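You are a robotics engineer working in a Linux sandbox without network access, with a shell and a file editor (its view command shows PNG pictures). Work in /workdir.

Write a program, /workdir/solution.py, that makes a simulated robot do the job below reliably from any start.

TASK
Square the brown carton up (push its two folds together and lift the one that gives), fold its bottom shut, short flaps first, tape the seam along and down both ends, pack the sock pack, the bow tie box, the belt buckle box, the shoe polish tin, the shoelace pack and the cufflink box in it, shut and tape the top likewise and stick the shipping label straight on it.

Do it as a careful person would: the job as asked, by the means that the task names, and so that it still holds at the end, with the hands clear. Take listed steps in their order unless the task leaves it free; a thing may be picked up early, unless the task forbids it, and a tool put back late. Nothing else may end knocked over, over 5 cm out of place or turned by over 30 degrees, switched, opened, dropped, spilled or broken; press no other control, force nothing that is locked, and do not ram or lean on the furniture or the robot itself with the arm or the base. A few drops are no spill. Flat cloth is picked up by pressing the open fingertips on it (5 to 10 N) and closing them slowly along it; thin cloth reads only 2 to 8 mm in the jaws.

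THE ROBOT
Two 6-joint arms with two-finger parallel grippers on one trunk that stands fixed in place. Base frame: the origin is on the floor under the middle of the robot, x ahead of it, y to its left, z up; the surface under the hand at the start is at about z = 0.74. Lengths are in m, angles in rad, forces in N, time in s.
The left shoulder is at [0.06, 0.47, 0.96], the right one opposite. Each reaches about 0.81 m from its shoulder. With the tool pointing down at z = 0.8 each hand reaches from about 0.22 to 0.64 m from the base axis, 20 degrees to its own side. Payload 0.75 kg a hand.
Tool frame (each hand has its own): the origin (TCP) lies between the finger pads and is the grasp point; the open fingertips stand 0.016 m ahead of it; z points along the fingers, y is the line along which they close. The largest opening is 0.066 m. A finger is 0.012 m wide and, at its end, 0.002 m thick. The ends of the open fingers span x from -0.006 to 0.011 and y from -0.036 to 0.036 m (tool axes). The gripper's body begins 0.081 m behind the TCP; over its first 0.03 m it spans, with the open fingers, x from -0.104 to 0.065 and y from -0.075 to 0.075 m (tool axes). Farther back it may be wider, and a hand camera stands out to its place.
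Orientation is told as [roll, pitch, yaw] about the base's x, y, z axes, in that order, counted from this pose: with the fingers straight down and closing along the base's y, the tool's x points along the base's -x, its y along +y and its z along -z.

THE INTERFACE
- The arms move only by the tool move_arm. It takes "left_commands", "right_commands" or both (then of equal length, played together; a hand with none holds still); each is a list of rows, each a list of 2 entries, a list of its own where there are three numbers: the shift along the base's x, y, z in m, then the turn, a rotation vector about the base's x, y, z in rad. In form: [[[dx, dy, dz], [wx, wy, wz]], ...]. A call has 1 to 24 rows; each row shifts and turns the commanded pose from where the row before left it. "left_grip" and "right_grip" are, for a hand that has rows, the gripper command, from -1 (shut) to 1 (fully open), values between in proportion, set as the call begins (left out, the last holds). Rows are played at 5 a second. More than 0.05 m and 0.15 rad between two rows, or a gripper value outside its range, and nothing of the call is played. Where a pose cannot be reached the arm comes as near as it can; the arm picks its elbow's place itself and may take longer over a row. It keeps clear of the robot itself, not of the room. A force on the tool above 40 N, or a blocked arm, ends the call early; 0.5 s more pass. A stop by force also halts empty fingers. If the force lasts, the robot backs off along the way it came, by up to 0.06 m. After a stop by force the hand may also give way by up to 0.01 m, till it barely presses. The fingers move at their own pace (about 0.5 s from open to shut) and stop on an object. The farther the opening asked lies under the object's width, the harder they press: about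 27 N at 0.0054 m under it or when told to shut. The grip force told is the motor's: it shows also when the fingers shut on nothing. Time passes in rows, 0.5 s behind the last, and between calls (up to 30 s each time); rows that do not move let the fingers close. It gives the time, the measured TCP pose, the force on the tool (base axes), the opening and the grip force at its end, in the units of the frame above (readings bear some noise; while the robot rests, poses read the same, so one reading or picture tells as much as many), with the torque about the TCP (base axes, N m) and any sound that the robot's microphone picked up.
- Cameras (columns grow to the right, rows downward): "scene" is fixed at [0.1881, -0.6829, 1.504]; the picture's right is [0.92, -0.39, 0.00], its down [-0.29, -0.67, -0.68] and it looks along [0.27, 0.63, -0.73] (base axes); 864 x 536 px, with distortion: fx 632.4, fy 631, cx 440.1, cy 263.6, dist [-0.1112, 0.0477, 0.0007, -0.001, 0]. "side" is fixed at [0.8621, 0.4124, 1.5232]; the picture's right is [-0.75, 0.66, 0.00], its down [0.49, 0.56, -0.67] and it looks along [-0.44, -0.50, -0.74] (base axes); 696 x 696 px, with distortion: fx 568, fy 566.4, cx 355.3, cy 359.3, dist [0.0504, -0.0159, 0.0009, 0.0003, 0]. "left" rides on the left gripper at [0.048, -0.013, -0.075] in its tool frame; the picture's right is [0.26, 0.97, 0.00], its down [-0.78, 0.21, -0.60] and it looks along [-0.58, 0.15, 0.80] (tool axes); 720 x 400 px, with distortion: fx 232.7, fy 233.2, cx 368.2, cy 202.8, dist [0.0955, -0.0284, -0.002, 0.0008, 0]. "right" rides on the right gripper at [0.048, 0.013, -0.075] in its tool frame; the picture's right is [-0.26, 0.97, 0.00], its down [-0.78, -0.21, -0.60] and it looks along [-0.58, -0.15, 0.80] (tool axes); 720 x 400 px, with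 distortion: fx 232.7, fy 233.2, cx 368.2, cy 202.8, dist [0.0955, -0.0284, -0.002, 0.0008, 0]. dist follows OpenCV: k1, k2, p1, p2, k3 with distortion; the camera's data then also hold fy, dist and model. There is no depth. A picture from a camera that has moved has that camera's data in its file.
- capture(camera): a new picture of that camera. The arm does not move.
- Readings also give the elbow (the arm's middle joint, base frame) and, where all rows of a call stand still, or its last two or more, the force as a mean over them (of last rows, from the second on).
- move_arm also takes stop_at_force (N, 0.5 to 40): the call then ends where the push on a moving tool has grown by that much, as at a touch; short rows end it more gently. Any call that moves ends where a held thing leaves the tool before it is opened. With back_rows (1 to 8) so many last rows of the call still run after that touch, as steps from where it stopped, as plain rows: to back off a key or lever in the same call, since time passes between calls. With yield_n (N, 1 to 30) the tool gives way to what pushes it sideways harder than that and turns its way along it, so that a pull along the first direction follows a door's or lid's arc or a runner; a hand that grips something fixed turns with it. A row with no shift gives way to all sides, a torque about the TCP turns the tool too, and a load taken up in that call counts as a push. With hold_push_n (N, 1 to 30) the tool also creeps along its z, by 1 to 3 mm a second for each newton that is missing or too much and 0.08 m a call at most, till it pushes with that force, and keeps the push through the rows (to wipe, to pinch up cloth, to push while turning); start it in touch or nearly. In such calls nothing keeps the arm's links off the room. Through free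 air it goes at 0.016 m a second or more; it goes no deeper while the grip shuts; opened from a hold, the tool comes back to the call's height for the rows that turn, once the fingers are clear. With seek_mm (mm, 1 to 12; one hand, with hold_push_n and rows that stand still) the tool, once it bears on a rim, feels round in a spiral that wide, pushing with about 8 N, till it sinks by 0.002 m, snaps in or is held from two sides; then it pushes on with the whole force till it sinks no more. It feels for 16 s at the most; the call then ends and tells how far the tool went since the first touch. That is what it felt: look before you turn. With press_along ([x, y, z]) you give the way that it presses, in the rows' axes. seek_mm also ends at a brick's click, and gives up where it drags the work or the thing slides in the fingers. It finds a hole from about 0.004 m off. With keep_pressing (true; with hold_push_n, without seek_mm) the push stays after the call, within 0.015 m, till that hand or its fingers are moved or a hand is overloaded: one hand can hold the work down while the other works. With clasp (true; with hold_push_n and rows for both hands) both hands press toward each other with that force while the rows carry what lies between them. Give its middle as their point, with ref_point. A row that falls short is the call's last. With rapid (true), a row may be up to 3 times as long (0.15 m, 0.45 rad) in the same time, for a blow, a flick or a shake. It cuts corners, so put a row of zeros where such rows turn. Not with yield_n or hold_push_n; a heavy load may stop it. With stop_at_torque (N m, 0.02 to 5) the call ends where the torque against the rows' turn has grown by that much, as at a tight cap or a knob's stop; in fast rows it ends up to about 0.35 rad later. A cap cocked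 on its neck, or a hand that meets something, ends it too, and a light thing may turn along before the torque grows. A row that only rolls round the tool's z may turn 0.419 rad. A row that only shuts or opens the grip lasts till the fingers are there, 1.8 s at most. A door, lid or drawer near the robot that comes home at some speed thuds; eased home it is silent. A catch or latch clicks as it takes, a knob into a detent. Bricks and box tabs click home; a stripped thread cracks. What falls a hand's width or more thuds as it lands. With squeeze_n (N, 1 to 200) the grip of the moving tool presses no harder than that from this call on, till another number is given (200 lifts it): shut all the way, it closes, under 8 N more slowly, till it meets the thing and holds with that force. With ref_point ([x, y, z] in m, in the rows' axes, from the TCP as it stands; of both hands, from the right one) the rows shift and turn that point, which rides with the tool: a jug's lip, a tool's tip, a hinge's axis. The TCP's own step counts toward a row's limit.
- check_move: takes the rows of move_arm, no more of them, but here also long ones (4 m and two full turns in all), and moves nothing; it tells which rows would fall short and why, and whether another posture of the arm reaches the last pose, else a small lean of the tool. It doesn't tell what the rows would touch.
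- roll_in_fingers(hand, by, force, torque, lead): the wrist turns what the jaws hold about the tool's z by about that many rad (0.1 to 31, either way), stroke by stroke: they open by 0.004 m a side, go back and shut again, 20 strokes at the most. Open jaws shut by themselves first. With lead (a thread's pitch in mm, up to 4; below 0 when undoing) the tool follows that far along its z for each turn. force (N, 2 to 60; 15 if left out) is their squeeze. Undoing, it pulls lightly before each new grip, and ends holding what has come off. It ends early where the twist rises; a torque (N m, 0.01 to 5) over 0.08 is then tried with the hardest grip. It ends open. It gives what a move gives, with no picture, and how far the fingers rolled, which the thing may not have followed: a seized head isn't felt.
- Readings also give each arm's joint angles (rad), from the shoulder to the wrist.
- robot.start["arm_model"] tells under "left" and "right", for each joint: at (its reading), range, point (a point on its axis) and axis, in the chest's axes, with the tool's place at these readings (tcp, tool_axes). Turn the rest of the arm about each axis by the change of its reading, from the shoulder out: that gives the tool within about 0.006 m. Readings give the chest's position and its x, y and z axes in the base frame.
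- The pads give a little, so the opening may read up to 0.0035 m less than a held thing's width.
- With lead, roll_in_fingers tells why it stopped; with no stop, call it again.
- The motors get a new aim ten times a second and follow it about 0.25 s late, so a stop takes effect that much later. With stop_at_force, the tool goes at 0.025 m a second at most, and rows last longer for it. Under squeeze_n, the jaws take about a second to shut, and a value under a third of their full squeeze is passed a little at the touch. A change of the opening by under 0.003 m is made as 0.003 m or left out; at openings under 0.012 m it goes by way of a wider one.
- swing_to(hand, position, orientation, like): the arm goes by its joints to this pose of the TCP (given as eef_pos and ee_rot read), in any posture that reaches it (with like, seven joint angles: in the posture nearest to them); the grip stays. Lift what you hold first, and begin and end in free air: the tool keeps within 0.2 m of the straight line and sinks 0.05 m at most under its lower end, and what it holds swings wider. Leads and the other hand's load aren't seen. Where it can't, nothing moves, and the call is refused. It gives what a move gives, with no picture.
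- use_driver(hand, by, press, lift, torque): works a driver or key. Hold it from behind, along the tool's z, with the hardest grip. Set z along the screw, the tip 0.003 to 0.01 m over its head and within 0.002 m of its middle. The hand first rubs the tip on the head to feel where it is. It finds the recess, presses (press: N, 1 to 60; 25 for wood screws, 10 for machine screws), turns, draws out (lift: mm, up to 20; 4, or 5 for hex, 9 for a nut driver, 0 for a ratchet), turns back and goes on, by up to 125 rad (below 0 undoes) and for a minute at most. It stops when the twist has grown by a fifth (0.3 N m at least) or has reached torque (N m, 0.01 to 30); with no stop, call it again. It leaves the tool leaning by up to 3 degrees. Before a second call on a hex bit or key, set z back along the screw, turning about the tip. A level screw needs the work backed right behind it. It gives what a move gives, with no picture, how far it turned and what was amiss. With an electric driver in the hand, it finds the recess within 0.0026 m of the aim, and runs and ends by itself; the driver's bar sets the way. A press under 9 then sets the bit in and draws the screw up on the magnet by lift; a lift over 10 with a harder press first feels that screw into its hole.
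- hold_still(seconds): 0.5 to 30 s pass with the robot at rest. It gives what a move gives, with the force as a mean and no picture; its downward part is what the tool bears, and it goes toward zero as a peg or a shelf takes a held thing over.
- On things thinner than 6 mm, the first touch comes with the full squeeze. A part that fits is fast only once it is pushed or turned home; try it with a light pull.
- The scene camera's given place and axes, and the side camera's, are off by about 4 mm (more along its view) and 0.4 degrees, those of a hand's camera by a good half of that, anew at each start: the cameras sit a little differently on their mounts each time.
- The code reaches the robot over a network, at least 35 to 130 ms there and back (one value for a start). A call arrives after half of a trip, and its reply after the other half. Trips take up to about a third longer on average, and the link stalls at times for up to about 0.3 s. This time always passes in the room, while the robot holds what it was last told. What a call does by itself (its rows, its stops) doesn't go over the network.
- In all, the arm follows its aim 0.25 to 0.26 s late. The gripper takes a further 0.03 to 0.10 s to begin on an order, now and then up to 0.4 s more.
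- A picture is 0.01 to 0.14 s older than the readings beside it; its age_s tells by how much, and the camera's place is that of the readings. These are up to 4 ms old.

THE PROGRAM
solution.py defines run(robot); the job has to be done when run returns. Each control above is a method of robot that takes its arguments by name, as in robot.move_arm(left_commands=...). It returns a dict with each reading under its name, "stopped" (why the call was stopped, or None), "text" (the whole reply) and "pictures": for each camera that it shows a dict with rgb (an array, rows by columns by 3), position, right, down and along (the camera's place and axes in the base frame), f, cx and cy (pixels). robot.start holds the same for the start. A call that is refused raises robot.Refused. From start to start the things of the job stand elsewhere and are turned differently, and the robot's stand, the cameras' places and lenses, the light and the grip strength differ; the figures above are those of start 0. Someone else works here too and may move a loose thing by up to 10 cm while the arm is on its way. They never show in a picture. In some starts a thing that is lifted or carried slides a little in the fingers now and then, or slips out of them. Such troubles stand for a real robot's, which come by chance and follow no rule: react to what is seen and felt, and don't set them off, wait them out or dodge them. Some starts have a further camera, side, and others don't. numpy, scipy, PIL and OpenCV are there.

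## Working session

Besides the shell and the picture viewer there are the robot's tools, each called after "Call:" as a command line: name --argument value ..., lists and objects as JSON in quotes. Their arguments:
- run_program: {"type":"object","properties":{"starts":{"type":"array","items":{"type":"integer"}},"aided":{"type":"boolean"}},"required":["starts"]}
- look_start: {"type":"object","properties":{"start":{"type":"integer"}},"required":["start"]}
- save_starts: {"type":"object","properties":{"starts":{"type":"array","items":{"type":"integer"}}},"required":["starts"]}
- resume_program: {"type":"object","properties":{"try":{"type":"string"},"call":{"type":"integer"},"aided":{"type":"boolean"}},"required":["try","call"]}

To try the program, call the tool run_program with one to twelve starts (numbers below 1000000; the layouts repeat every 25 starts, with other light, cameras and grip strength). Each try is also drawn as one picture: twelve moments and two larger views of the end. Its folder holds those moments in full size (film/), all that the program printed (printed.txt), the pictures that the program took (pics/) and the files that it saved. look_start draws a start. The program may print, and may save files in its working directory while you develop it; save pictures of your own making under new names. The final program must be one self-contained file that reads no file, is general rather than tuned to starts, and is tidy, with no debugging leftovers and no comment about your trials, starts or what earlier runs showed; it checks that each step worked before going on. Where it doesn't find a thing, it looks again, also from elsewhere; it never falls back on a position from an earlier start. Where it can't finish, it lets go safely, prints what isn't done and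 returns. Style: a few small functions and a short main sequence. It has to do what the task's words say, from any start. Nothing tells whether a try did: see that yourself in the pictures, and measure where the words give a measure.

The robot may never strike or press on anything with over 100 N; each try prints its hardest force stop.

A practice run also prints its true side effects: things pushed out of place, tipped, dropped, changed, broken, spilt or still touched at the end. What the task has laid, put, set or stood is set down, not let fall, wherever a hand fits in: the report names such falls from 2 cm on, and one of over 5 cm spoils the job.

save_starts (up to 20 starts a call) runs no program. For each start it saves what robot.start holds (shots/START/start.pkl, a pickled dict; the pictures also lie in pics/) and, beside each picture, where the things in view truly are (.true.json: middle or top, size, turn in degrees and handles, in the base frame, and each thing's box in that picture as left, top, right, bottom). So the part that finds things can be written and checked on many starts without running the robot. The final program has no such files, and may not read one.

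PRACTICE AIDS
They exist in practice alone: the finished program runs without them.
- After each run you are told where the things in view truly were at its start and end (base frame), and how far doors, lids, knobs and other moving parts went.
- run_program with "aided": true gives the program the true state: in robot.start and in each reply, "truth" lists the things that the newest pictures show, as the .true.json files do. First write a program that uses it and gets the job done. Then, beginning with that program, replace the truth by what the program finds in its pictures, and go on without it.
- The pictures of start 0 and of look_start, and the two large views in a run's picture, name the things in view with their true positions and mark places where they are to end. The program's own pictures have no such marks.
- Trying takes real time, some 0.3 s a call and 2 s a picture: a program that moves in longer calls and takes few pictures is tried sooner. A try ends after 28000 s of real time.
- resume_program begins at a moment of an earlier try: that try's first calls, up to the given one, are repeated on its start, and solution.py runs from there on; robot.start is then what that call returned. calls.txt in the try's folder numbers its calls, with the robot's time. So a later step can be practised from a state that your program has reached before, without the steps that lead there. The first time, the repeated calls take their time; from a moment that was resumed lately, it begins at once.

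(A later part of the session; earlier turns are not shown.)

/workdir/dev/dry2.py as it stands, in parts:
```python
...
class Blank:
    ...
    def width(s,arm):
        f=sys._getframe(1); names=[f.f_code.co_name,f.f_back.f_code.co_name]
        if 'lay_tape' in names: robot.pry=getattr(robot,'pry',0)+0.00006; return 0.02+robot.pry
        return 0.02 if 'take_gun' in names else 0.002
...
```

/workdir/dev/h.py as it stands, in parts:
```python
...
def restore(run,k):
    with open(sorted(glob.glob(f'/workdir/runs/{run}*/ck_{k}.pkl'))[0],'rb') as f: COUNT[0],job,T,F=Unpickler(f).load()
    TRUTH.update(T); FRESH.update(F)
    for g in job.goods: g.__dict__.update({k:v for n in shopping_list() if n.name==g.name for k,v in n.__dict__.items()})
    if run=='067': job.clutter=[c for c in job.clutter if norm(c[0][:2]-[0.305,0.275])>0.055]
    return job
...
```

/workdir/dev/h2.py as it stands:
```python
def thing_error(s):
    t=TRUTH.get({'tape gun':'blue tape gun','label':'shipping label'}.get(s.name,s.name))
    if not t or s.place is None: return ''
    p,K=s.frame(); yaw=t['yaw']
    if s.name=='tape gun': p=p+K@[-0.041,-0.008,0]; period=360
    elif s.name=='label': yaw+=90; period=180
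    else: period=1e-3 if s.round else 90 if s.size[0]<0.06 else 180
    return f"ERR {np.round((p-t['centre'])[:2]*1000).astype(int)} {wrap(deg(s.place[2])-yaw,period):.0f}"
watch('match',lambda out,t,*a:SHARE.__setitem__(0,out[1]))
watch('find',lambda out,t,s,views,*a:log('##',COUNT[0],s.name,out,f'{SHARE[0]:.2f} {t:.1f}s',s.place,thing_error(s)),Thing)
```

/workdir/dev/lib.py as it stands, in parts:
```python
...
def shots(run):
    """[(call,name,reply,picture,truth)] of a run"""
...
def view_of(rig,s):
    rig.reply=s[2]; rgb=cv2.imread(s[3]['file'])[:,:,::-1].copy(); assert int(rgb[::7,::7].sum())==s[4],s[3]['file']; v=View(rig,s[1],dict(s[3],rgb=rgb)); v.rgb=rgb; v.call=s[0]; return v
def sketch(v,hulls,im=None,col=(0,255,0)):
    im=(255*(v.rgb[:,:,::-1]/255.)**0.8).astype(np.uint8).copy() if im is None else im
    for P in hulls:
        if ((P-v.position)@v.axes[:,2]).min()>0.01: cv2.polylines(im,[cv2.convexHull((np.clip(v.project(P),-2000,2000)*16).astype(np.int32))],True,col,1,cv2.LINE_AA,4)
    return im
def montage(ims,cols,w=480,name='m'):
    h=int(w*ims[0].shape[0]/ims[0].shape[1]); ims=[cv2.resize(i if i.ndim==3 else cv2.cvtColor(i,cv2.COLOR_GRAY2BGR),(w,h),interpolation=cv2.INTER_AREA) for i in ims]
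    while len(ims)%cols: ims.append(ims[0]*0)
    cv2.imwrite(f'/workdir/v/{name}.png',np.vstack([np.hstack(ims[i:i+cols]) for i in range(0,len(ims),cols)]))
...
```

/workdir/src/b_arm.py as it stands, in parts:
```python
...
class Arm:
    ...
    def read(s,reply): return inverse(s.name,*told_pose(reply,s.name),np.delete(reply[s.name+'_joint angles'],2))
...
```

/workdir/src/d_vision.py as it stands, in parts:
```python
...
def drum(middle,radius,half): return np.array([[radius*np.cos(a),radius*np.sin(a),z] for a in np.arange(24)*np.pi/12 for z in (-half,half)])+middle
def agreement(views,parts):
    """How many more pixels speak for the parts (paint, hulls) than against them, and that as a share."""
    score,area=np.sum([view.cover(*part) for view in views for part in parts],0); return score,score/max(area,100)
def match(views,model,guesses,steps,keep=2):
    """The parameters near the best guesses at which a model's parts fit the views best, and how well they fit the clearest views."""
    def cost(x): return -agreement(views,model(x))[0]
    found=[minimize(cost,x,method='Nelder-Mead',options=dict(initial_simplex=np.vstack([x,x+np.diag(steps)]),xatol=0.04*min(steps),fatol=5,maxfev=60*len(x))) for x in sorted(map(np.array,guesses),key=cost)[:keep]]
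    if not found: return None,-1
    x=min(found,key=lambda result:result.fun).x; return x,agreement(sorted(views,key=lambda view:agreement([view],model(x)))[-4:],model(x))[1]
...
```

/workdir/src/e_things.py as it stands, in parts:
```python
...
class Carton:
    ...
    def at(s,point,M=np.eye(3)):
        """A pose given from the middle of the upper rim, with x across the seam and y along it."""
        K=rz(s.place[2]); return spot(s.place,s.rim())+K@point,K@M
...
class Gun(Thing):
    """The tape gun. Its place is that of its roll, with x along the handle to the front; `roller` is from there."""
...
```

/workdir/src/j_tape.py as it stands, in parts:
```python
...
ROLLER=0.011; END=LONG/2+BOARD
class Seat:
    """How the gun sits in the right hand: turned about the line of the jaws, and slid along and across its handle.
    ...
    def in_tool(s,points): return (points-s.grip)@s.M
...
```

```bash
cd /workdir; cat src/h_square.py src/i_flaps.py src/k_label.py src/z_main.py
```

```text
SECTION='Squaring the carton and turning it'
NOTE='Where both hands can work on the upright carton, where it is stood up, and where it is laid down.'
BENCH=np.array([0.385,-0.07,rad(55)]); STOOD=np.array([0.385,-0.15,rad(5)]); LYING=np.array([0.43,-0.08,rad(10)])
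def wedge_pose(place,y=0.208,z=-0.001):
    """The shut left hand's pose with its tips at the flat carton's left fold."""
    K=rz(place[2]); M=K@rx(rad(-27))@DOWN; return spot(place)+K@[0,y,z]-M@[0.002,0,0.016],M
def right_fold(angle): return np.array([0,-0.035-SHORT*np.cos(rad(angle)),SHORT*np.sin(rad(angle))])
def crook_pose(place,angle,back=0,lift=0):
    """The open right hand's pose with its outer fingertip at the right fold, when the walls have opened by some degrees."""
    K=rz(place[2]); M=K@rx(rad(np.interp(angle,[100,135],[8,18])))@DOWN
    return spot(place,lift+0.001-0.004*min(angle/60,1))+K@(right_fold(angle)-Y*back)-M@[0.002,-0.033,0.016],M
def squared(place):
    """The lying carton that a flat one at this place opens into."""
    return Carton(place+[*(rz(place[2])@Y*SHORT/2)[:2],0])
def stand_way(box):
    """The right hand's way on to the upper flap of the lying carton, and round with it till the carton stands."""
    half=SHORT/2+BOARD; hinge=np.array([-TALL/2,-np.cos(box.corner)*SHORT/2,half-BOARD/2]); way=[]
    for part in np.linspace(0,1,19):
        tilt=part*np.pi/2; place=box.place+(STOOD-box.place)*min(1,2*part); K=rz(place[2])@ry(tilt); F=K@ry(rad(20)*np.sin(tilt)**2*min(1,9*(1-part)))
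        middle=spot(place,half*np.cos(tilt)+(box.rim()-TALL/2)*np.sin(tilt)+0.012*min(10*part,10*(1-part),1)); way.append((middle+K@hinge+F@[-0.05,-0.01,0],F@tool(rz(rad(20))@X,-Z)))
    return [back_off(way[0],0.065)]+way
def can_stand(arm,box,bend):
    try: posture(arm,stand_way(box),lambda path:np.abs(path[:,4]).min()>bend and np.abs(path[:,[3,5]]).max()<3.1-bend)
    except Unreachable: return False
    return True
def can_square(job,place,margin):
    """Whether both hands can work at the folds of the flat carton at a place, and its walls have room to be overbent."""
    fixed=job.around(job.box,*job.goods); left,right=job.rig.left,job.rig.right
    poses=[(left,wedge_pose(place,0.217,0.006),0.556),(right,crook_pose(place,0,0.012,0.008),0.565),(right,crook_pose(place,135),0.565)]
    if place[0]<0.35+margin or any(norm(p-M[:,2]*WRIST-shoulder(arm.name))>far-margin for arm,(p,M),far in poses): return False
    if footing(area(place,[-0.14,-0.195],[0.14,0.275]),fixed)<margin or any(room_for(arm,pose,stack(fixed),SIDE[arm.name])<margin/2-0.002 for arm,pose,_ in poses): return False
    return can_stand(right,squared(place),0.22+5*margin)
def squaring_place(job):
    """The flat carton's place if it can be squared there, or else the nearest one where it can."""
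    if can_square(job,job.box.place,0): return job.box.place.copy()
    shifts=np.mgrid[-0.2:0.11:0.01,-0.1:0.25:0.01,-0.6:0.61:0.05].reshape(3,-1).T
    for shift in shifts[np.argsort(norm(shifts*[1,1,0.15]))]:
        if can_square(job,job.box.place+shift,0.012): return job.box.place+shift
    raise Trouble('there is no room to square the carton')
def make_room(job):
    """Put the goods out of the way and draw the flat carton to where it can be squared."""
    box=job.box; goal=squaring_place(job); zone=[area(place,[-0.145,-0.205],[0.145,0.215]) for place in np.linspace(box.place,goal,4)]
    zone+=[area(goal,[-0.145,0],[0.145,0.25]),area(goal,[-0.04,0],[0.04,0.285])]
    clear(job,zone+[area(STOOD,[-0.11,-0.14],[0.11,0.14])])
    for _ in range(8):
        pulls=[[spot(place,0.011)+rz(place[2])@Y*0.135*end for place in (box.place,goal)] for end in (1,-1)]
        start,end=max(pulls,key=lambda pull:norm(pull[1]-pull[0])+5*(pull[1]-pull[0])@(pull[0]-spot(box.place,0.011))*(norm(pull[1]-pull[0])>0.012))
        if norm(end-start)<0.02 and can_square(job,box.place,0): return
        if not slide(job.rig,job.rig.right,start,end,job.around(box)): break
        box.place[:2]+=(end-start)[:2]/2; job.look_at_box(0.1,0.1,['right'])
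    raise Trouble('the flat carton could not be drawn into reach')
def push_open(job,poke_height):
    """Push the two folds together, follow the right one up and over, and bend the walls so far that they spring back square."""
    rig=job.rig; left,right=rig.left,rig.right; place=job.box.place; K=rz(place[2]); wedge=wedge_pose(place)
    def arc(*angles): return [crook_pose(place,angle) for angle in angles]
    near={'left':wedge_pose(place,0.217,0.006),'right':crook_pose(place,0,0.012,poke_height+0.001)}
    travel(rig,left,[raised(left,near['left'],0.08),near['left']],job.around(),-1); travel(rig,right,[up(near['right'],0.08)]+arc(*range(0,136,15)),job.around(),1)
    rig.go(**near); rig.settle(left,right,within=0.001); rig.go(0.005,left=wedge,right=crook_pose(place,0,0,poke_height-0.001)); left.way[:]=0
    for force,angle in ((10,2),(22,2),(22,5),(22,10),(16,20),(10,35),(6,50),(4,65),(3,74)):
        right.push=force*K@unit(0.205*Y-right_fold(angle)); left.push=-0.9*right.push*[1,1,0]-Z
        if not rig.go(0.01,left=[wedge]*3,right=crook_pose(place,angle,0,(poke_height-0.007)*(angle<15))): break
    else:
        right.push=K@[0,2,-5]; left.relax(); rig.go(0.01,left=up(wedge,0.002),right=arc(78)); rig.go(left=[wedge_pose(place,0.255,0.1),raised(left,wedge_pose(place,0.33,0.17),0)]); job.park(left)
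        rig.go(0.01,right=arc(84,90,100,110,120,130,135)); rig.wait(20); rig.go(0.01,right=arc(130,120,110,100,90))
    left.relax(); right.relax(); p,M=right.pose(); rig.go(0.01,right=[(p,M),(p+K@[0,-0.04,0.05],M)])
    job.box=squared(place)
def square(job):
    for poke_height in (0.007,0.01,0.005,0.007):
        push_open(job,poke_height); job.look_at_box(90,1)
        if job.box.corner>rad(70): return
    raise Trouble('the carton would not open')
def stand_up(job):
    """Pinch the upper flap of the lying carton and swing it upright."""
    rig=job.rig; right=rig.right; box=job.box; way=stand_way(box)
    travel(rig,right,way,job.around(),0); rig.go(right=way[1]); rig.settle(right)
    if rig.grip(right,-1)>0.0008: rig.go(right=way[2:]); rig.settle(right,within=0.003); box.upright=True; box.place=STOOD.copy()
    rig.grip(right,0); rig.go(right=raised(right,back_off(right.pose(),0.055),0)); job.look_at_box(8,20)
def upright(job):
    for _ in range(3):
        if not job.box.upright: stand_up(job)
    if not job.box.upright: raise Trouble('the carton could not be stood up')
def clasp_step(hand,state,gap=0,force=0):
    """Pose, push and normal of a shut hand whose tip presses on an end wall.
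    The state is the point midway between the two tips, the carton's heading and how far the hands have rolled with it."""
    K=rz(state[3]); normal=-SIDE[hand]*K@Y; lean,dip,roll=rad([54,65,115] if hand=='left' else [45,35,65]); z=-normal*np.cos(lean)+np.sin(lean)*K@ry(dip+state[4])@X
    return poke(state[:3]+normal*(LONG/2+BOARD+gap),normal,tool(z,np.cross(normal,z))@rz(roll)),-normal*force,normal
def lay_down(job):
    """Lift the carton between two fingertips near one long wall, so that it swings on to the other, and set it down."""
    rig=job.rig; box=job.box; start=np.r_[box.at(np.array([-0.048,0,-0.06]))[0],box.place[2],0]; lifted=start+[0,0,0.05,0,0.25]
    arc=[np.r_[spot(LYING,0.188*np.cos(angle))+rz(LYING[2])@X*(0.188*np.sin(angle)-0.13),LYING[2],0.8] for angle in rad([19,26,33,40,45])]
    way=[*np.linspace(start,lifted,4),*np.linspace(lifted,arc[0]+[-0.02,0,0.022,0,0],7)[1:],*arc]
    for hand,arm in rig.arms.items(): travel(rig,arm,[clasp_step(hand,start,0.035)[0]]+[clasp_step(hand,state)[0] for state in way],job.around(),-1)
    rig.steer(**{hand:[clasp_step(hand,start,gap)[0] for gap in (0.02,0.008,0.004)] for hand in SIDE}); steps=[(start,0,3)]+[(state,0,6) for state in way]
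    rig.servo(left=[clasp_step('left',*step)[:2] for step in steps],right=[clasp_step('right',*step) for step in steps])
    rig.left.relax(); rig.right.relax(); rig.go(0.01,**{hand:clasp_step(hand,way[-1],0.035)[0] for hand in SIDE})
    job.box=Carton(LYING,sealed=True); job.look_at_box(1,20)
SECTION='Folding the flaps'
NOTE='The force (N) that a fingertip needs to bend a flap.'
CREASE={'long':5.5,'short':4.0}
def on_flap(box,out,angle,M,face=1):
    """Fingertip pose on the flap of the wall that faces `out`, on its outer or inner face, and the way to push it."""
    tilt=rad(angle); normal=face*(np.sin(tilt)*Z+np.cos(tilt)*out); hinge=out*[SHORT+BOARD,LONG+BOARD,0]/2-Z*0.004*abs(out[1])
    point=hinge+np.interp(angle,[0,90,130],[0.064,0.052,0.045])*(np.cos(tilt)*Z-np.sin(tilt)*out)+normal*BOARD/2
    return box.at(*poke(point,normal,M)),-rz(box.place[2])@normal
def flap_step(box,kind,hand,angle,effort=0):
    """Pose and push of one hand while both bend a pair of flaps."""
    def by_angle(*values): return np.interp(angle,[0,90,160],values)
    if kind=='long': M=attitude(170,-0.7,-0.42) if hand=='left' else attitude(-10,0.55,0.3)
    else: M=attitude(90,0,-by_angle(0.45,0.25,-0.06)) if hand=='left' else attitude(-90,by_angle(0.45,0.1,0),by_angle(0.3,0.25,-0.04))
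    pose,way=on_flap(box,-SIDE[hand]*(X if kind=='long' else Y),angle,M); return pose,way*effort*CREASE[kind]
def fold(job,kind,rest,deepest):
    """Bend a pair of flaps from their rest to an angle, a hand on each, and let them spring back."""
    rig=job.rig; box=job.box; first=rest-(25 if kind=='long' else 35); angles=np.r_[rest+np.array([-18,-11,-4,4]),np.linspace(rest+12,deepest,round((deepest-rest)/10))]
    for hand,arm in rig.arms.items():
        way=[flap_step(box,kind,hand,angle)[0] for angle in np.linspace(first,deepest,12)]; travel(rig,arm,[raised(arm,way[0],0.05)]+way,job.around(),1 if (hand,kind)==('left','short') else -1)
    rig.go(**{hand:flap_step(box,kind,hand,first)[0] for hand in SIDE})
    rig.servo(**{hand:[flap_step(box,kind,hand,angle,np.interp(angle-rest,[-4,12,22],[0,0.7,1])) for angle in angles] for hand in SIDE}); rig.wait(4)
    rig.left.relax(); rig.right.relax(); back={hand:[flap_step(box,kind,hand,angle)[0] for angle in np.arange(deepest-12,deepest*0.4,-15)] for hand in SIDE}
    rig.go(0.012,**{hand:way+[raised(rig.arms[hand],way[-1],0.06)] for hand,way in back.items()}); box.flaps[int(kind=='short')::2]=0.58*deepest
def flap_pinch(box,angle,lift=0):
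    """The right hand's pose that pinches the nearer long flap from above."""
    bent=ry(rad(angle)); return box.at(bent@Z*(0.055+lift)-X*(SHORT+BOARD)/2,bent@attitude(-90,0,0.35))
def carry_and_spread(job):
    """Carry the open carton by a flap to where both hands can work on it, and bend its long flaps outward."""
    rig=job.rig; left,right=rig.left,rig.right; box=job.box; there=Carton(BENCH,True,box.sealed); near,far=box.flaps[::2]; shift=BENCH-box.place; shift[2]=wrap(shift[2],np.pi)
    way=[flap_pinch(box,near,0.06),flap_pinch(box,near)]+[up(flap_pinch(Carton(box.place+shift*part,True,box.sealed),near),0.012) for part in np.linspace(0,1,7)]+[flap_pinch(there,near)]
    travel(rig,right,way+[flap_pinch(there,-40)],job.around(),0); rig.go(right=way[1]); rig.settle(right)
    if rig.grip(right,-1)>0.0008:
        rig.go(0.012,right=way[2:]); rig.settle(right); box.place=BENCH.copy()
        def inside(angle): return on_flap(box,X,angle,attitude(-90,-0.3,-0.5),-1)
        travel(rig,left,[raised(left,inside(far+35)[0],0.05)]+[inside(angle)[0] for angle in (far+35,0,-40)],job.around(),-1); rig.go(0.012,left=[inside(far+35)[0],inside(far+15)[0]])
        steps=list(zip(np.linspace(near,-40,6),np.linspace(far,-40,6),[0,2,3.2,3.7,4.1,4.5]))
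        rig.servo(left=[(inside(angle)[0],inside(angle)[1]*force) for _,angle,force in steps],right=[(flap_pinch(box,angle),-inside(0)[1]*force) for angle,_,force in steps])
        left.relax(); right.relax(); rig.go(left=[inside(angle)[0] for angle in (-30,-20,0,15)],right=[flap_pinch(box,angle) for angle in (-32,-25,-21,-21)]); box.flaps[::2]=-18
    rig.grip(right,0); rig.go(left=raised(left,left.pose(),0.05),right=back_off(right.pose(),0.06))
def set_up(job):
    box=job.box; clear(job,[])
    for _ in range(3):
        carry_and_spread(job); job.look_at_box(6,20)
        if norm((box.place-BENCH)*[1,1,0.15])<0.025 and box.flaps[::2].max()<-7: return
    raise Trouble('the carton could not be set up for folding')
def shut_flaps(job):
    """Fold the short flaps, so far that they stay flat, and then the long ones."""
    box=job.box
    for _ in range(3):
        fold(job,'short',0,160); job.look_at_box(6,10); fold(job,'long',box.flaps[::2].min(),90); job.look_at_box(4,60)
        if box.flaps[::2].min()>38: return
        set_up(job)
    raise Trouble('the flaps would not fold shut')
SECTION='The label'
PINCH=0.014; BESIDE=0.042
def label_grasp(label,spin,flip,pitch,back=0,lift=0):
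    """The left hand's pose at the label's free end, or some way back from it."""
    p,K=label.frame(); M=K@ry(pitch)@rz(spin)@tool(X,flip*Z); return p+K@[PINCH-label.size[0]/2-back,0,label.height+lift]-M@TIP,M
def label_lay(box,spin,flip,slope,back=0):
    """The left hand's pose while the label's far end rests in its place beside the seam and the label has that slope."""
    free=(Label.size[0]-PINCH)*0.985; M=rz(-np.pi/2)@ry(rad(31)/np.cos(spin)**0.5)@rz(spin)@tool(X,flip*Z)
    tip=np.array([BESIDE,free*np.cos(rad(slope))-Label.size[0]/2+back,BOARD/2+0.003+free*np.sin(rad(slope))+0.3*back]); return box.at(tip-M@TIP,M)
def take_label(job):
    """Draw the label off its feeder; returns the spin and the flip of the grasp."""
    rig=job.rig; left=rig.left; label=job.label
    for _ in range(4):
        job.park(left); label.find(look(rig,left,spot(label.place,label.height),SPYING,job.around()),job.box.boards(),job.edge,0.14); stacked=stack(job.around(label))
        def way(*grip): return [label_grasp(label,*grip,*step) for step in ((0.04,0),(0.02,0),(0,0),(0.01,0.002),(0.04,0.012),(0.07,0.06),(0.08,0.12))]
        def merit(grip): return min(room_for(left,pose,stacked,-0.3) for pose in way(*grip)[::2])-0.01*abs(grip[0])-0.01*grip[2]
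        grip=max([(spin,flip,pitch) for spin in rad(np.arange(-60,61,15)) for flip in (1,-1) for pitch in rad([18,28,38])],key=merit)
        if merit(grip)<-0.015: raise Trouble('there is no room to take the label')
        poses=way(*grip); travel(rig,left,poses,job.around(),-0.3); rig.settle(left); rig.steer(left=poses[1:3]); rig.settle(left); rig.grip(left,-1); rig.go(0.01,left=poses[3:])
        left.held=np.array([[0,0,0.05,0.045],[0,-0.02*grip[1],0.09,0.045]]); rig.shoot('left'); rig.shoot('scene')
        return grip[:2]
def dab_pose(box,x,y,height=0): return box.at(*poke(np.array([BESIDE+x,y,BOARD/2+height]),Z,attitude(0,0.55,0.15)))
def dab(job,x,y):
    """Press the right fingertips on the label at a point given from its middle."""
    rig=job.rig; rig.right.push=NO_PUSH; rig.go(right=up(rig.right.pose(),0.012)); rig.steer(right=[dab_pose(job.box,x,y,0.01)])
    rig.right.push=-7*Z; rig.go(right=[dab_pose(job.box,x,y)]*3)
def stick_label(job):
    rig=job.rig; left,right=rig.left,rig.right; box=job.box; grip=take_label(job); way=[label_lay(box,*grip,slope) for slope in (42,32,22,12,7)]
    travel(rig,left,[up(way[0],0.03)]+way,job.around(job.label)); rig.settle(left); rig.steer(left=way); left.let_go()
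    travel(rig,right,[dab_pose(box,0,-0.045,0.04),dab_pose(box,0,-0.045),dab_pose(box,0,0.05)],job.around(job.label),-1); dab(job,0,-0.045); dab(job,0,-0.02)
    rig.grip(left,-0.75); left.relax(); rig.go(0.005,left=[label_lay(box,*grip,7,0.06),up(label_lay(box,*grip,7,0.06),0.04)]); job.park(left)
    for y in np.linspace(-0.046,0.046,5):
        for x in (-0.024,0,0.024): dab(job,x,y)
    right.relax(); rig.go(right=up(right.pose(),0.05)); job.look_at_box(1,1)
STEPS=[('find the things',survey),('make room',make_room),('square the carton',square),('stand it on its top flaps',upright),('set it up',set_up),
       ('fold its bottom shut',shut_flaps),('tape its bottom',tape),('lay it down',lay_down),('stand it on its bottom',upright),('set it up',set_up),
       ('pack the goods',pack),('fold its top shut',shut_flaps),('tape its top',tape),('stick the label on',stick_label)]
```

```bash
cd /workdir; cat dev/h.py dev/lib.py dev/look.py mk lg; tail -20 runs/071/log.txt; ls runs/071; tail -30 runs/071/calls.txt 2>/dev/null | cut -c1-150
```

```text
# ---- dev harness
import sys, os, pickle, json, glob, time, traceback
LOG=open('log.txt','w'); np.set_printoptions(precision=3,suppress=True,linewidth=220); deg=np.degrees
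def log(*a): print(*a,file=LOG); LOG.flush()
TRUTH={}; FRESH={}; COUNT=[0]; _call=Rig.call
def _logged(s,name,**kw):
    try: r=_call(s,name,**kw)
    except s.robot.Refused as e: COUNT[0]+=1; log(COUNT[0],'!! refused',name,str(e)[:150]); raise
    COUNT[0]+=1
    for t in r.get('truth',[]): TRUTH[t['name']]=t; FRESH[t['name']]=COUNT[0]
    for h,a in s.arms.items():
        if h+'_commands' in kw or kw.get('hand')==h:
            q=a.read(r); p,M=a.pose(q); p0,M0=a.pose()
            log(COUNT[0],name[0],h[0],'at',p,'err',np.round((p-p0)*1000).astype(int),'rot',np.round(turn_of(M@M0.T)*1000).astype(int),'push',np.round(a.push,1),'w',r[h+'_width'],'q',np.round(q,2),'F',r[h+'_force'])
    extra=[l for l in r['text'].split('\n') if l and not l.startswith(('left_','right_','chest','clock','left joints allow','right joints allow','stops so far'))]
    if extra and extra!=['heard: rip']: log('   !!',COUNT[0],str(extra)[:200])
    return r
Rig.call=_logged
def now(n): return TRUTH[n] if n in TRUTH and COUNT[0]-FRESH[n]<25 else None
def true_box():
    f=lambda *ns:' '.join(('%.0f'%now('brown carton '+n)['now'] if now('brown carton '+n) else '.') for n in ns); c=now('brown carton'); W=('front','left','back','right')
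    return f"{c and (c['centre'],c['yaw'],c['tilt'])} wall {f('right wall')} bot {f(*[w+' bottom flap' for w in W])} top {f(*[w+' top flap' for w in W])}"
def watch(name,after,owner=None):
    f=getattr(owner,name) if owner else globals().get(name)
    if f is None: return
    def g(*a,**k):
        t=time.process_time(); out=f(*a,**k)
        try: after(out,time.process_time()-t,*a,**k)
        except Exception as e: log('## watch failed',name,repr(e))
        return out
    setattr(owner,name,g) if owner else globals().__setitem__(name,g)
SHARE=[0]
watch('fit_outline',lambda out,t,*a:SHARE.__setitem__(0,out[1]))
def box_error(box):
    c=now('brown carton')
    if not c: return ''
    m=min((b[0] for b in box.boards()[::6]),key=lambda m:norm(m-c['centre'])); return f"ERR {np.round((m-c['centre'])*1000).astype(int)} {wrap(deg(box.place[2])-c['yaw']-90,180):.1f}"
watch('find',lambda out,t,box,views,*a:log('##',COUNT[0],'box',out,f'{SHARE[0]:.2f} {t:.0f}s',box.place[:2],f'{deg(box.place[2]):.1f} c{deg(box.corner):.0f}',np.round(box.flaps).astype(int),box_error(box),'|',true_box()),Carton)
watch('calibrate',lambda out,t,rig,box,views:log('##',COUNT[0],'cal',out,f'{SHARE[0]:.2f} {t:.0f}s n={len(views)}',box.place,box_error(box),'\n',*[f'{np.round(e*1000).astype(int)}\n' for e in (rig.left.errors,rig.right.errors,rig.scene_errors)]))
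if os.path.exists('/workdir/dev/h2.py'): exec(open('/workdir/dev/h2.py').read())
class Pickler(pickle.Pickler):
    def persistent_id(s,o):
        if isinstance(o,type) and o.__name__ in globals() and globals()[o.__name__] is o and o.__name__!='Rotation': return o.__name__
class Unpickler(pickle.Unpickler):
    def persistent_load(s,n): return globals()[n]
def checkpoint(job,k):
    rig=job.rig; robot,reply=rig.robot,rig.reply; rig.robot=None; rig.reply={a:b for a,b in reply.items() if a!='pictures'}; views=job.__dict__.pop('views',None)
    with open(f'ck_{k}.pkl','wb') as f: Pickler(f).dump((COUNT[0],job,TRUTH,FRESH))
    rig.robot,rig.reply=robot,reply
def restore(run,k):
    with open(sorted(glob.glob(f'/workdir/runs/{run}*/ck_{k}.pkl'))[0],'rb') as f: COUNT[0],job,T,F=Unpickler(f).load()
    TRUTH.update(T); FRESH.update(F)
    for g in job.goods: g.__dict__.update({k:v for n in shopping_list() if n.name==g.name for k,v in n.__dict__.items()})
    if run=='067': job.clutter=[c for c in job.clutter if norm(c[0][:2]-[0.305,0.275])>0.055]
    return job
_shoot=Rig.shoot; SHOTS=[]
def _kept(s,name):
    r=s.robot.capture(camera=name); COUNT[0]+=1; log(COUNT[0],'capture',name); c=r['pictures'][name]
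    for t in r.get('truth',[]): TRUTH[t['name']]=t; FRESH[t['name']]=COUNT[0]
    with open('shots.pkl','ab') as f: pickle.dump((COUNT[0],name,{k:w for k,w in s.reply.items() if k not in('pictures','text','truth')},{k:w for k,w in c.items() if k!='rgb'},int(c['rgb'][::7,::7].sum()),r.get('truth',[])),f)
    return View(s,name,c)
Rig.shoot=_kept
_play=Rig.play
def _snapped(s,**paths):
    out=_play(s,**paths); f=sys._getframe(1); names=[]
    while f: names.append(f.f_code.co_name); f=f.f_back
    if SNAP and SNAP.split(':')[0] in names and not {'travel','look_at_box','look_for'}&set(names):
        for cam in (SNAP.split(':')[1:] or ['scene']): s.shoot(cam)
        log('#t',COUNT[0],true_box())
    return out
Rig.play=_snapped
def run(robot):
    first=0
    if RESUME: job=restore(*RESUME); job.rig.robot=robot; first=RESUME[1]
    else: job=Job(robot)
    t0=time.time()
    for k in range(first,min(len(STEPS),STOP)):
        name,step=STEPS[k]; checkpoint(job,k); log('## STEP',k,name,'at call',COUNT[0],f'{time.time()-t0:.0f}s')
        try: step(job)
        except Exception as e:
            log('## FAILED',k,name,repr(e),'\n',''.join(traceback.format_exc().splitlines(True)[-14:])); print('FAILED',k,name,repr(e)); checkpoint(job,'fail')
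            if 'dry' in os.getcwd(): raise
            for n in ('scene','left','right'): job.rig.shoot(n)
            return
    checkpoint(job,k+1); log('## END at call',COUNT[0],f'{time.time()-t0:.0f}s'); print('done',k)
import glob,os,json,pickle,sys
os.makedirs('/tmp/off',exist_ok=True); os.chdir('/tmp/off')
for f in sorted(glob.glob('/workdir/src/*.py')): exec(compile(open(f).read(),f,'exec'))
RESUME=None; SNAP=''; exec(open('/workdir/dev/h.py').read()); os.chdir('/workdir')
class Start:
    class Refused(Exception): pass
    def __init__(s,k): s.start=pickle.load(open(f'/workdir/shots/{k}/start.pkl','rb'))
def truth0(k):
    T={}
    for f in glob.glob(f'/workdir/shots/{k}/pics/*.true.json'):
        for t in json.load(open(f))['things']: T[t['name']]=t
    return T
def shots(run):
    """[(call,name,reply,picture,truth)] of a run"""
    d=sorted(glob.glob(f'/workdir/runs/{run}*'))[-1]; out=[]; f=open(d+'/shots.pkl','rb'); pics={}
    for p in sorted(glob.glob(d+'/pics/*.png')): pics.setdefault(p.split('_')[-1][:-4],[]).append(p)
    while True:
        try: out.append(pickle.load(f))
        except EOFError: break
    for name in pics:
        mine=[s for s in out if s[1]==name]
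        for s,p in zip(mine[::-1],pics[name][::-1]): s[3]['file']=p
    return out
def view_of(rig,s):
    rig.reply=s[2]; rgb=cv2.imread(s[3]['file'])[:,:,::-1].copy(); assert int(rgb[::7,::7].sum())==s[4],s[3]['file']; v=View(rig,s[1],dict(s[3],rgb=rgb)); v.rgb=rgb; v.call=s[0]; return v
def sketch(v,hulls,im=None,col=(0,255,0)):
    im=(255*(v.rgb[:,:,::-1]/255.)**0.8).astype(np.uint8).copy() if im is None else im
    for P in hulls:
        if ((P-v.position)@v.axes[:,2]).min()>0.01: cv2.polylines(im,[cv2.convexHull((np.clip(v.project(P),-2000,2000)*16).astype(np.int32))],True,col,1,cv2.LINE_AA,4)
    return im
def montage(ims,cols,w=480,name='m'):
    h=int(w*ims[0].shape[0]/ims[0].shape[1]); ims=[cv2.resize(i if i.ndim==3 else cv2.cvtColor(i,cv2.COLOR_GRAY2BGR),(w,h),interpolation=cv2.INTER_AREA) for i in ims]
    while len(ims)%cols: ims.append(ims[0]*0)
    cv2.imwrite(f'/workdir/v/{name}.png',np.vstack([np.hstack(ims[i:i+cols]) for i in range(0,len(ims),cols)]))
def plan_view(job,extra=(),res=0.0016):
    im=np.full((int(0.56/res),int(1.4/res),3),255,np.uint8); px=lambda P:np.column_stack([(0.7-P[:,1])/res,(0.74-P[:,0])/res]).astype(np.int32)
    for b in job.clutter: g=int(230-(b[0][2]+b[2][2]-TABLE)*2000); cv2.fillConvexPoly(im,cv2.convexHull(px(corners(b))),(g,g,g))
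    for b in job.around()[len(job.clutter):]: cv2.polylines(im,[cv2.convexHull(px(corners(b)))],True,(0,0,255),1)
    for b in extra: cv2.polylines(im,[cv2.convexHull(px(corners(b)))],True,(255,0,0),1)
    cv2.polylines(im,[px(np.array([[job.edge,-1,0],[job.edge,1,0]]))],False,(0,160,0),1); return im
"""look.py RUN STEP calls... : pictures of a run with the job's things (from checkpoint STEP) drawn in"""
exec(open('/workdir/dev/lib.py').read())
run,step=sys.argv[1:3]; job=restore(run,step); S={s[0]:s for s in shots(run)}; ims=[]
for c in sys.argv[3:]:
    a,*b=map(int,c.split('-'))
    for n in range(a,(b or [a])[0]+1):
        if n in S:
            v=view_of(job.rig,S[n]); im=sketch(v,[corners(b) for b in job.around()[len(job.clutter):]] if os.environ.get('DRAW') else []); cv2.putText(im,str(n),(5,25),0,0.8,(0,255,255),2); ims.append(cv2.resize(im,(720,400)))
montage(ims,int(os.environ.get('COLS',3)),int(os.environ.get('W',520)))
#!/bin/bash
# mk [STOP] [RUN STEP]: dev build
cd /workdir; R=None; [ -n "$2" ] && R="('$2',$3)"
{ cat src/*.py; echo "RESUME=$R; STOP=${1:-99}; SNAP='$SNAP'"; cat dev/h.py; } > solution.py; python3 -m py_compile solution.py
#!/bin/bash
# lg [RUN] : summary lines of a run's log
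cd /workdir; d=$(ls -d runs/${1}* | tail -1); echo $d; grep -A${2:-0} -E '##|!!' $d/log.txt | grep -v '^--' | cut -c1-${W:-230}; grep -A14 '## FAILED' $d/log.txt | grep -E 'File|Error' | tail -5 | cut -c1-150tail: cannot open 'runs/071/log.txt' for reading: No such file or directory
ls: cannot access 'runs/071': No such file or directory
```

```bash
cd /workdir; ls runs | tail -6; d=$(ls -d runs/071*); ls $d; grep -n -E 'capture|##|!!' $d/log.txt | tail -16 | cut -c1-200; cat dev/h2.py; cat dev/dry2.py dev/fake.py
```

```text
066_start9
067_start24
068_start24
069_start24
070_start24
071_start24
calls.txt
ck_10.pkl
ck_11.pkl
ck_12.pkl
ck_fail.pkl
film
film.png
log.txt
pics
printed.txt
shots.pkl
solution.py
260:## 715 box True 0.90 2s [ 0.381 -0.069] 54.3 c90 [ 54  94  54 100] ERR [ 2 -3  1] -0.7 | ([0.43, 0.005, 0.795], -35.0, 90) wall 90 bot 90 . 90 . top 52 95 52 96
261:## STEP 12 tape its top at call 715 142s
271:725 capture right
273:727 capture right
275:729 capture scene
276:## 729 box True 0.93 1s [ 0.38  -0.069] 54.8 c91 [ 92  94  92 100] ERR [-1 -3  1] -0.2 | ([0.43, 0.005, 0.795], -35.0, 90) wall 90 bot 90 90 90 . top 91 95 91 96
281:734 capture right
282:735 capture scene
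283:## 735 tape gun True 0.45 0.4s [ 0.481 -0.434  0.136] ERR [-3 -4] 1
292:744 capture scene
293:745 capture left
294:746 capture right
295:## FAILED 12 tape its top Trouble('the tape gun has slipped from the hand') 
310:747 capture scene
311:748 capture left
312:749 capture right
def thing_error(s):
    t=TRUTH.get({'tape gun':'blue tape gun','label':'shipping label'}.get(s.name,s.name))
    if not t or s.place is None: return ''
    p,K=s.frame(); yaw=t['yaw']
    if s.name=='tape gun': p=p+K@[-0.041,-0.008,0]; period=360
    elif s.name=='label': yaw+=90; period=180
    else: period=1e-3 if s.round else 90 if s.size[0]<0.06 else 180
    return f"ERR {np.round((p-t['centre'])[:2]*1000).astype(int)} {wrap(deg(s.place[2])-yaw,period):.0f}"
watch('match',lambda out,t,*a:SHARE.__setitem__(0,out[1]))
watch('find',lambda out,t,s,views,*a:log('##',COUNT[0],s.name,out,f'{SHARE[0]:.2f} {t:.1f}s',s.place,thing_error(s)),Thing)
"""whole job with an ideal robot and perfect sight on the layouts given"""
exec(open('/workdir/dev/fake.py').read())
import warnings
THINGS=pickle.load(open('/workdir/dev/guns.pkl','rb'))
def setup(k):
    robot=Fake(k); job=Job(robot); robot.rig=job.rig; T=truth0(k); c=T['brown carton']; h=rad(c['yaw']+90); job.box=Carton([*(np.array(c['centre'])-rz(h)@Y*0.085)[:2],h]); job.box.corner=FLAT
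    job.gun,job.label,job.goods=Gun(),Label(),shopping_list(); o,yaw=THINGS[k][:2]; job.gun.place=np.r_[(np.array(o)-rz(yaw)@Gun.roller)[:2],yaw]
    t=T['shipping label']; job.label.place=np.r_[t['centre'][:2],rad(t['yaw']+90)]
    for g in job.goods: t=T[g.name]; g.place=np.r_[t['centre'][:2],rad(t['yaw'])]
    sail=min((t['centre'] for f in glob.glob(f'shots/{k}/pics/*.true.json') for t in json.load(open(f))['things'] if t['name']=='small sail'),key=lambda c:c[1],default=(0.355,max(g.place[1] for g in job.goods)+0.13)); o=np.array([sail[0]-.355,sail[1]-.381,0]); job.edge=0.235+o[0]
    job.clutter=[block(np.array(a)+o,np.array(b)+o) for a,b in [([.32,.35,.74],[.39,.52,.81]),([.475,.34,.74],[.505,.49,.83]),([.45,.58,.74],[.58,1,.85]),([.29,.61,.74],[.39,1,.78])]]
    return robot,job
class Blank:
    def __init__(s,name): s.name=name
def ideal(robot,job):
    global measure_seat,holding,slide,tape_gaps
    Rig.shoot=lambda s,name:Blank(name); Carton.find=lambda s,*a:True; Thing.find=lambda s,*a:True; measure_seat=lambda rig:Seat(rig.right,(0.15,-0.005,0)).load(); holding=lambda *a:True
    def width(s,arm):
        f=sys._getframe(1); names=[f.f_code.co_name,f.f_back.f_code.co_name]
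        if 'lay_tape' in names: robot.pry=getattr(robot,'pry',0)+0.00006; return 0.02+robot.pry
        return 0.02 if 'take_gun' in names else 0.002
    Rig.width=width
    def slide2(rig,arm,start,goal,solids):
        ok=slide0(rig,arm,start,goal,solids); drag=sys._getframe(1).f_code.co_name=='make_room'; ok and NOTES.append('drag' if drag else 'slide'+arm.name[0])
        if ok and drag:
            b=job.box; c=spot(b.place,0.011); e=start-c; other=c-e; u=unit(goal-other); b.place=np.r_[(goal-u*0.135)[:2]-(goal-start)[:2]/2,wrap(np.arctan2(-u[0],u[1]),np.pi)]
        return ok
    slide=slide2
slide0=slide; NOTES=[]; fp0=free_place
def free_place(*a): NOTES.append('aside'); return fp0(*a)
if __name__=='__main__':
    last=int(os.environ.get('LAST',99))
    for k in map(int,sys.argv[1:] or range(25)):
        robot,job=setup(k); ideal(robot,job); NOTES.clear(); t=time.time(); out='ok'; job.park()
        for n,(name,step) in list(enumerate(STEPS))[1:last+1]:
            try: step(job)
            except Trouble as e: out=f'{n} {name}: {e} @'+'>'.join(f.name for f in traceback.extract_tb(e.__traceback__)[1:5]); break
        if out!='ok': cv2.imwrite(f'/tmp/off/plan{k}.png',plan_view(job,[area(BENCH,[-0.11,-0.145],[0.11,0.145])]))
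        print(k,out,{n:NOTES.count(n) for n in set(NOTES)},robot.n,f'{time.time()-t:.0f}s',flush=True)
exec(open('/workdir/dev/lib.py').read())
class Fake(Start):
    """ideal robot; pictures are blank"""
    def __init__(s,k):
        Start.__init__(s,k); s.q={h:np.delete(s.start[h+'_joint angles'],2) for h in SIDE}; s.cmd={h:told_pose(s.start,h) for h in SIDE}; s.w={h:0.066 for h in SIDE}; s.n=0; s.thing={h:0 for h in SIDE}
    def reply(s):
        r={'stopped':None,'text':'','clock':0}; s.n+=1
        for h in SIDE:
            q=s.rig.arms[h].q; p,M=chain(h,q)[:2]; r.update({h+'_eef_pos':p,h+'_ee_rot':Rotation.from_matrix(M@DOWN.T).as_euler('xyz'),h+'_joint angles':np.insert(q,2,0),h+'_width':max(s.w[h],s.thing[h]),h+'_force':[0,0,0]})
        return r
    def move_arm(s,**kw):
        for h in SIDE:
            if h+'_grip' in kw: s.w[h]=0.033*(kw[h+'_grip']+1)
        return s.reply()
    def swing_to(s,**kw): return s.reply()
    def hold_still(s,**kw): return s.reply()
    def capture(s,camera): r={}; c=dict(s.start['pictures'][camera]); c['rgb']=c['rgb'][:40,:40]; r['pictures']={camera:c}; return r
Rig.shoot=_shoot
```

```bash
cd /workdir; cat > dev/g1.py <<'E'
exec(open('/workdir/dev/lib.py').read())
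ims=[]
for run,step,calls in (('071',12,(744,745,746)),('067',7,None)):
    job=restore(run,step); S=shots(run); rig=job.rig
    if calls is None:
        names=[s[1] for s in S]; i=[i for i in range(len(S)-2) if names[i:i+3]==['scene','left','right'] and S[i+2][0]-S[i][0]==2 and 300<S[i][0]<400][0]; calls=[s[0] for s in S[i:i+3]]
    S={s[0]:s for s in S}; views=[view_of(rig,S[c]) for c in calls]; p,M=rig.at(rig.right)
    for label,parts in (('all',Gun.parts+[(ORANGE,[drum(Gun.roller,ROLLER+0.001,0.024)])]),('one',Gun.parts[:3]+[(ORANGE,[drum(Gun.roller,ROLLER+0.001,0.024)])]),('none',Gun.parts[:2]+[(ORANGE,[drum(Gun.roller,ROLLER+0.001,0.024)])])):
        def model(slip):
            seat=Seat(rig.right,slip); return [(paint,[p+seat.in_tool(points-Gun.roller)@M.T for points in hulls]) for paint,hulls in parts]
        slip,share=match(views,model,[(turn,0,0) for turn in np.arange(-0.2,0.6,0.1)],[0.05,0.003,0.003])
        seat=Seat(rig.right,slip); G=M@seat.M.T; roller=p-G@seat.grip
        t=[t for t in S[calls[0]][5] if t['name']=='blue tape gun']
        print(run,calls,label,slip,round(share,2),'mid',roller+G@(np.array([-0.041,-0.008,0.029])-Gun.roller),t and t[0]['centre'],[[round(agreement([v],[q])[1],2) for q in model(slip)] for v in views],rig.width(rig.right))
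    ims+=[cv2.resize(sketch(v,[h for _,hs in model(slip) for h in hs]),(720,400)) for v in views]
montage(ims,3,600)
E
python3 dev/g1.py
```

```text
071 (744, 745, 746) all [ 0.042 -0.009  0.011] 0.29 mid [ 0.571 -0.185  1.006] [0.567, -0.184, 1.012] [[np.float32(0.35), np.float32(0.2), np.float32(-1.0), np.float32(-1.0), np.float32(-0.15)], [np.float32(0.15), np.float32(0.54), np.float32(-0.97), np.float32(-0.97), np.float32(-0.0)], [np.float32(0.9), np.float32(-0.45), np.float32(0.86), np.float32(0.86), np.float32(0.0)]] 0.0217
071 (744, 745, 746) one [ 0.071 -0.013  0.013] 0.28 mid [ 0.572 -0.181  1.002] [0.567, -0.184, 1.012] [[np.float32(0.31), np.float32(0.15), np.float32(-1.0), np.float32(-0.16)], [np.float32(0.08), np.float32(0.62), np.float32(-1.0), np.float32(-0.2)], [np.float32(0.86), np.float32(-0.41), np.float32(0.93), np.float32(0.0)]] 0.0217
071 (744, 745, 746) none [ 0.087 -0.029  0.013] 0.3 mid [ 0.572 -0.178  0.987] [0.567, -0.184, 1.012] [[np.float32(0.19), np.float32(0.17), np.float32(-0.92)], [np.float32(-0.08), np.float32(0.76), np.float32(-1.0)], [np.float32(0.65), np.float32(-0.26), np.float32(0.0)]] 0.0217
067 [319, 320, 321] all [ 0.017 -0.008  0.01 ] 0.33 mid [ 0.566 -0.193  1.09 ] [0.562, -0.192, 1.095] [[np.float32(0.37), np.float32(0.19), np.float32(-1.0), np.float32(-1.0), np.float32(-0.13)], [np.float32(0.01), np.float32(0.55), np.float32(-1.0), np.float32(-1.0), np.float32(-0.03)], [np.float32(0.9), np.float32(-0.3), np.float32(0.82), np.float32(0.82), np.float32(0.0)]] 0.0217
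067 [319, 320, 321] one [ 0.028 -0.009  0.011] 0.32 mid [ 0.567 -0.192  1.089] [0.562, -0.192, 1.095] [[np.float32(0.32), np.float32(0.18), np.float32(-1.0), np.float32(-0.09)], [np.float32(-0.01), np.float32(0.61), np.float32(-1.0), np.float32(-0.03)], [np.float32(0.89), np.float32(-0.29), np.float32(0.8), np.float32(0.0)]] 0.0217
067 [319, 320, 321] none [ 0.056 -0.007  0.011] 0.31 mid [ 0.568 -0.19   1.091] [0.562, -0.192, 1.095] [[np.float32(0.35), np.float32(0.09), np.float32(-0.06)], [np.float32(0.01), np.float32(0.56), np.float32(0.25)], [np.float32(0.94), np.float32(-0.28), np.float32(0.0)]] 0.0217
```

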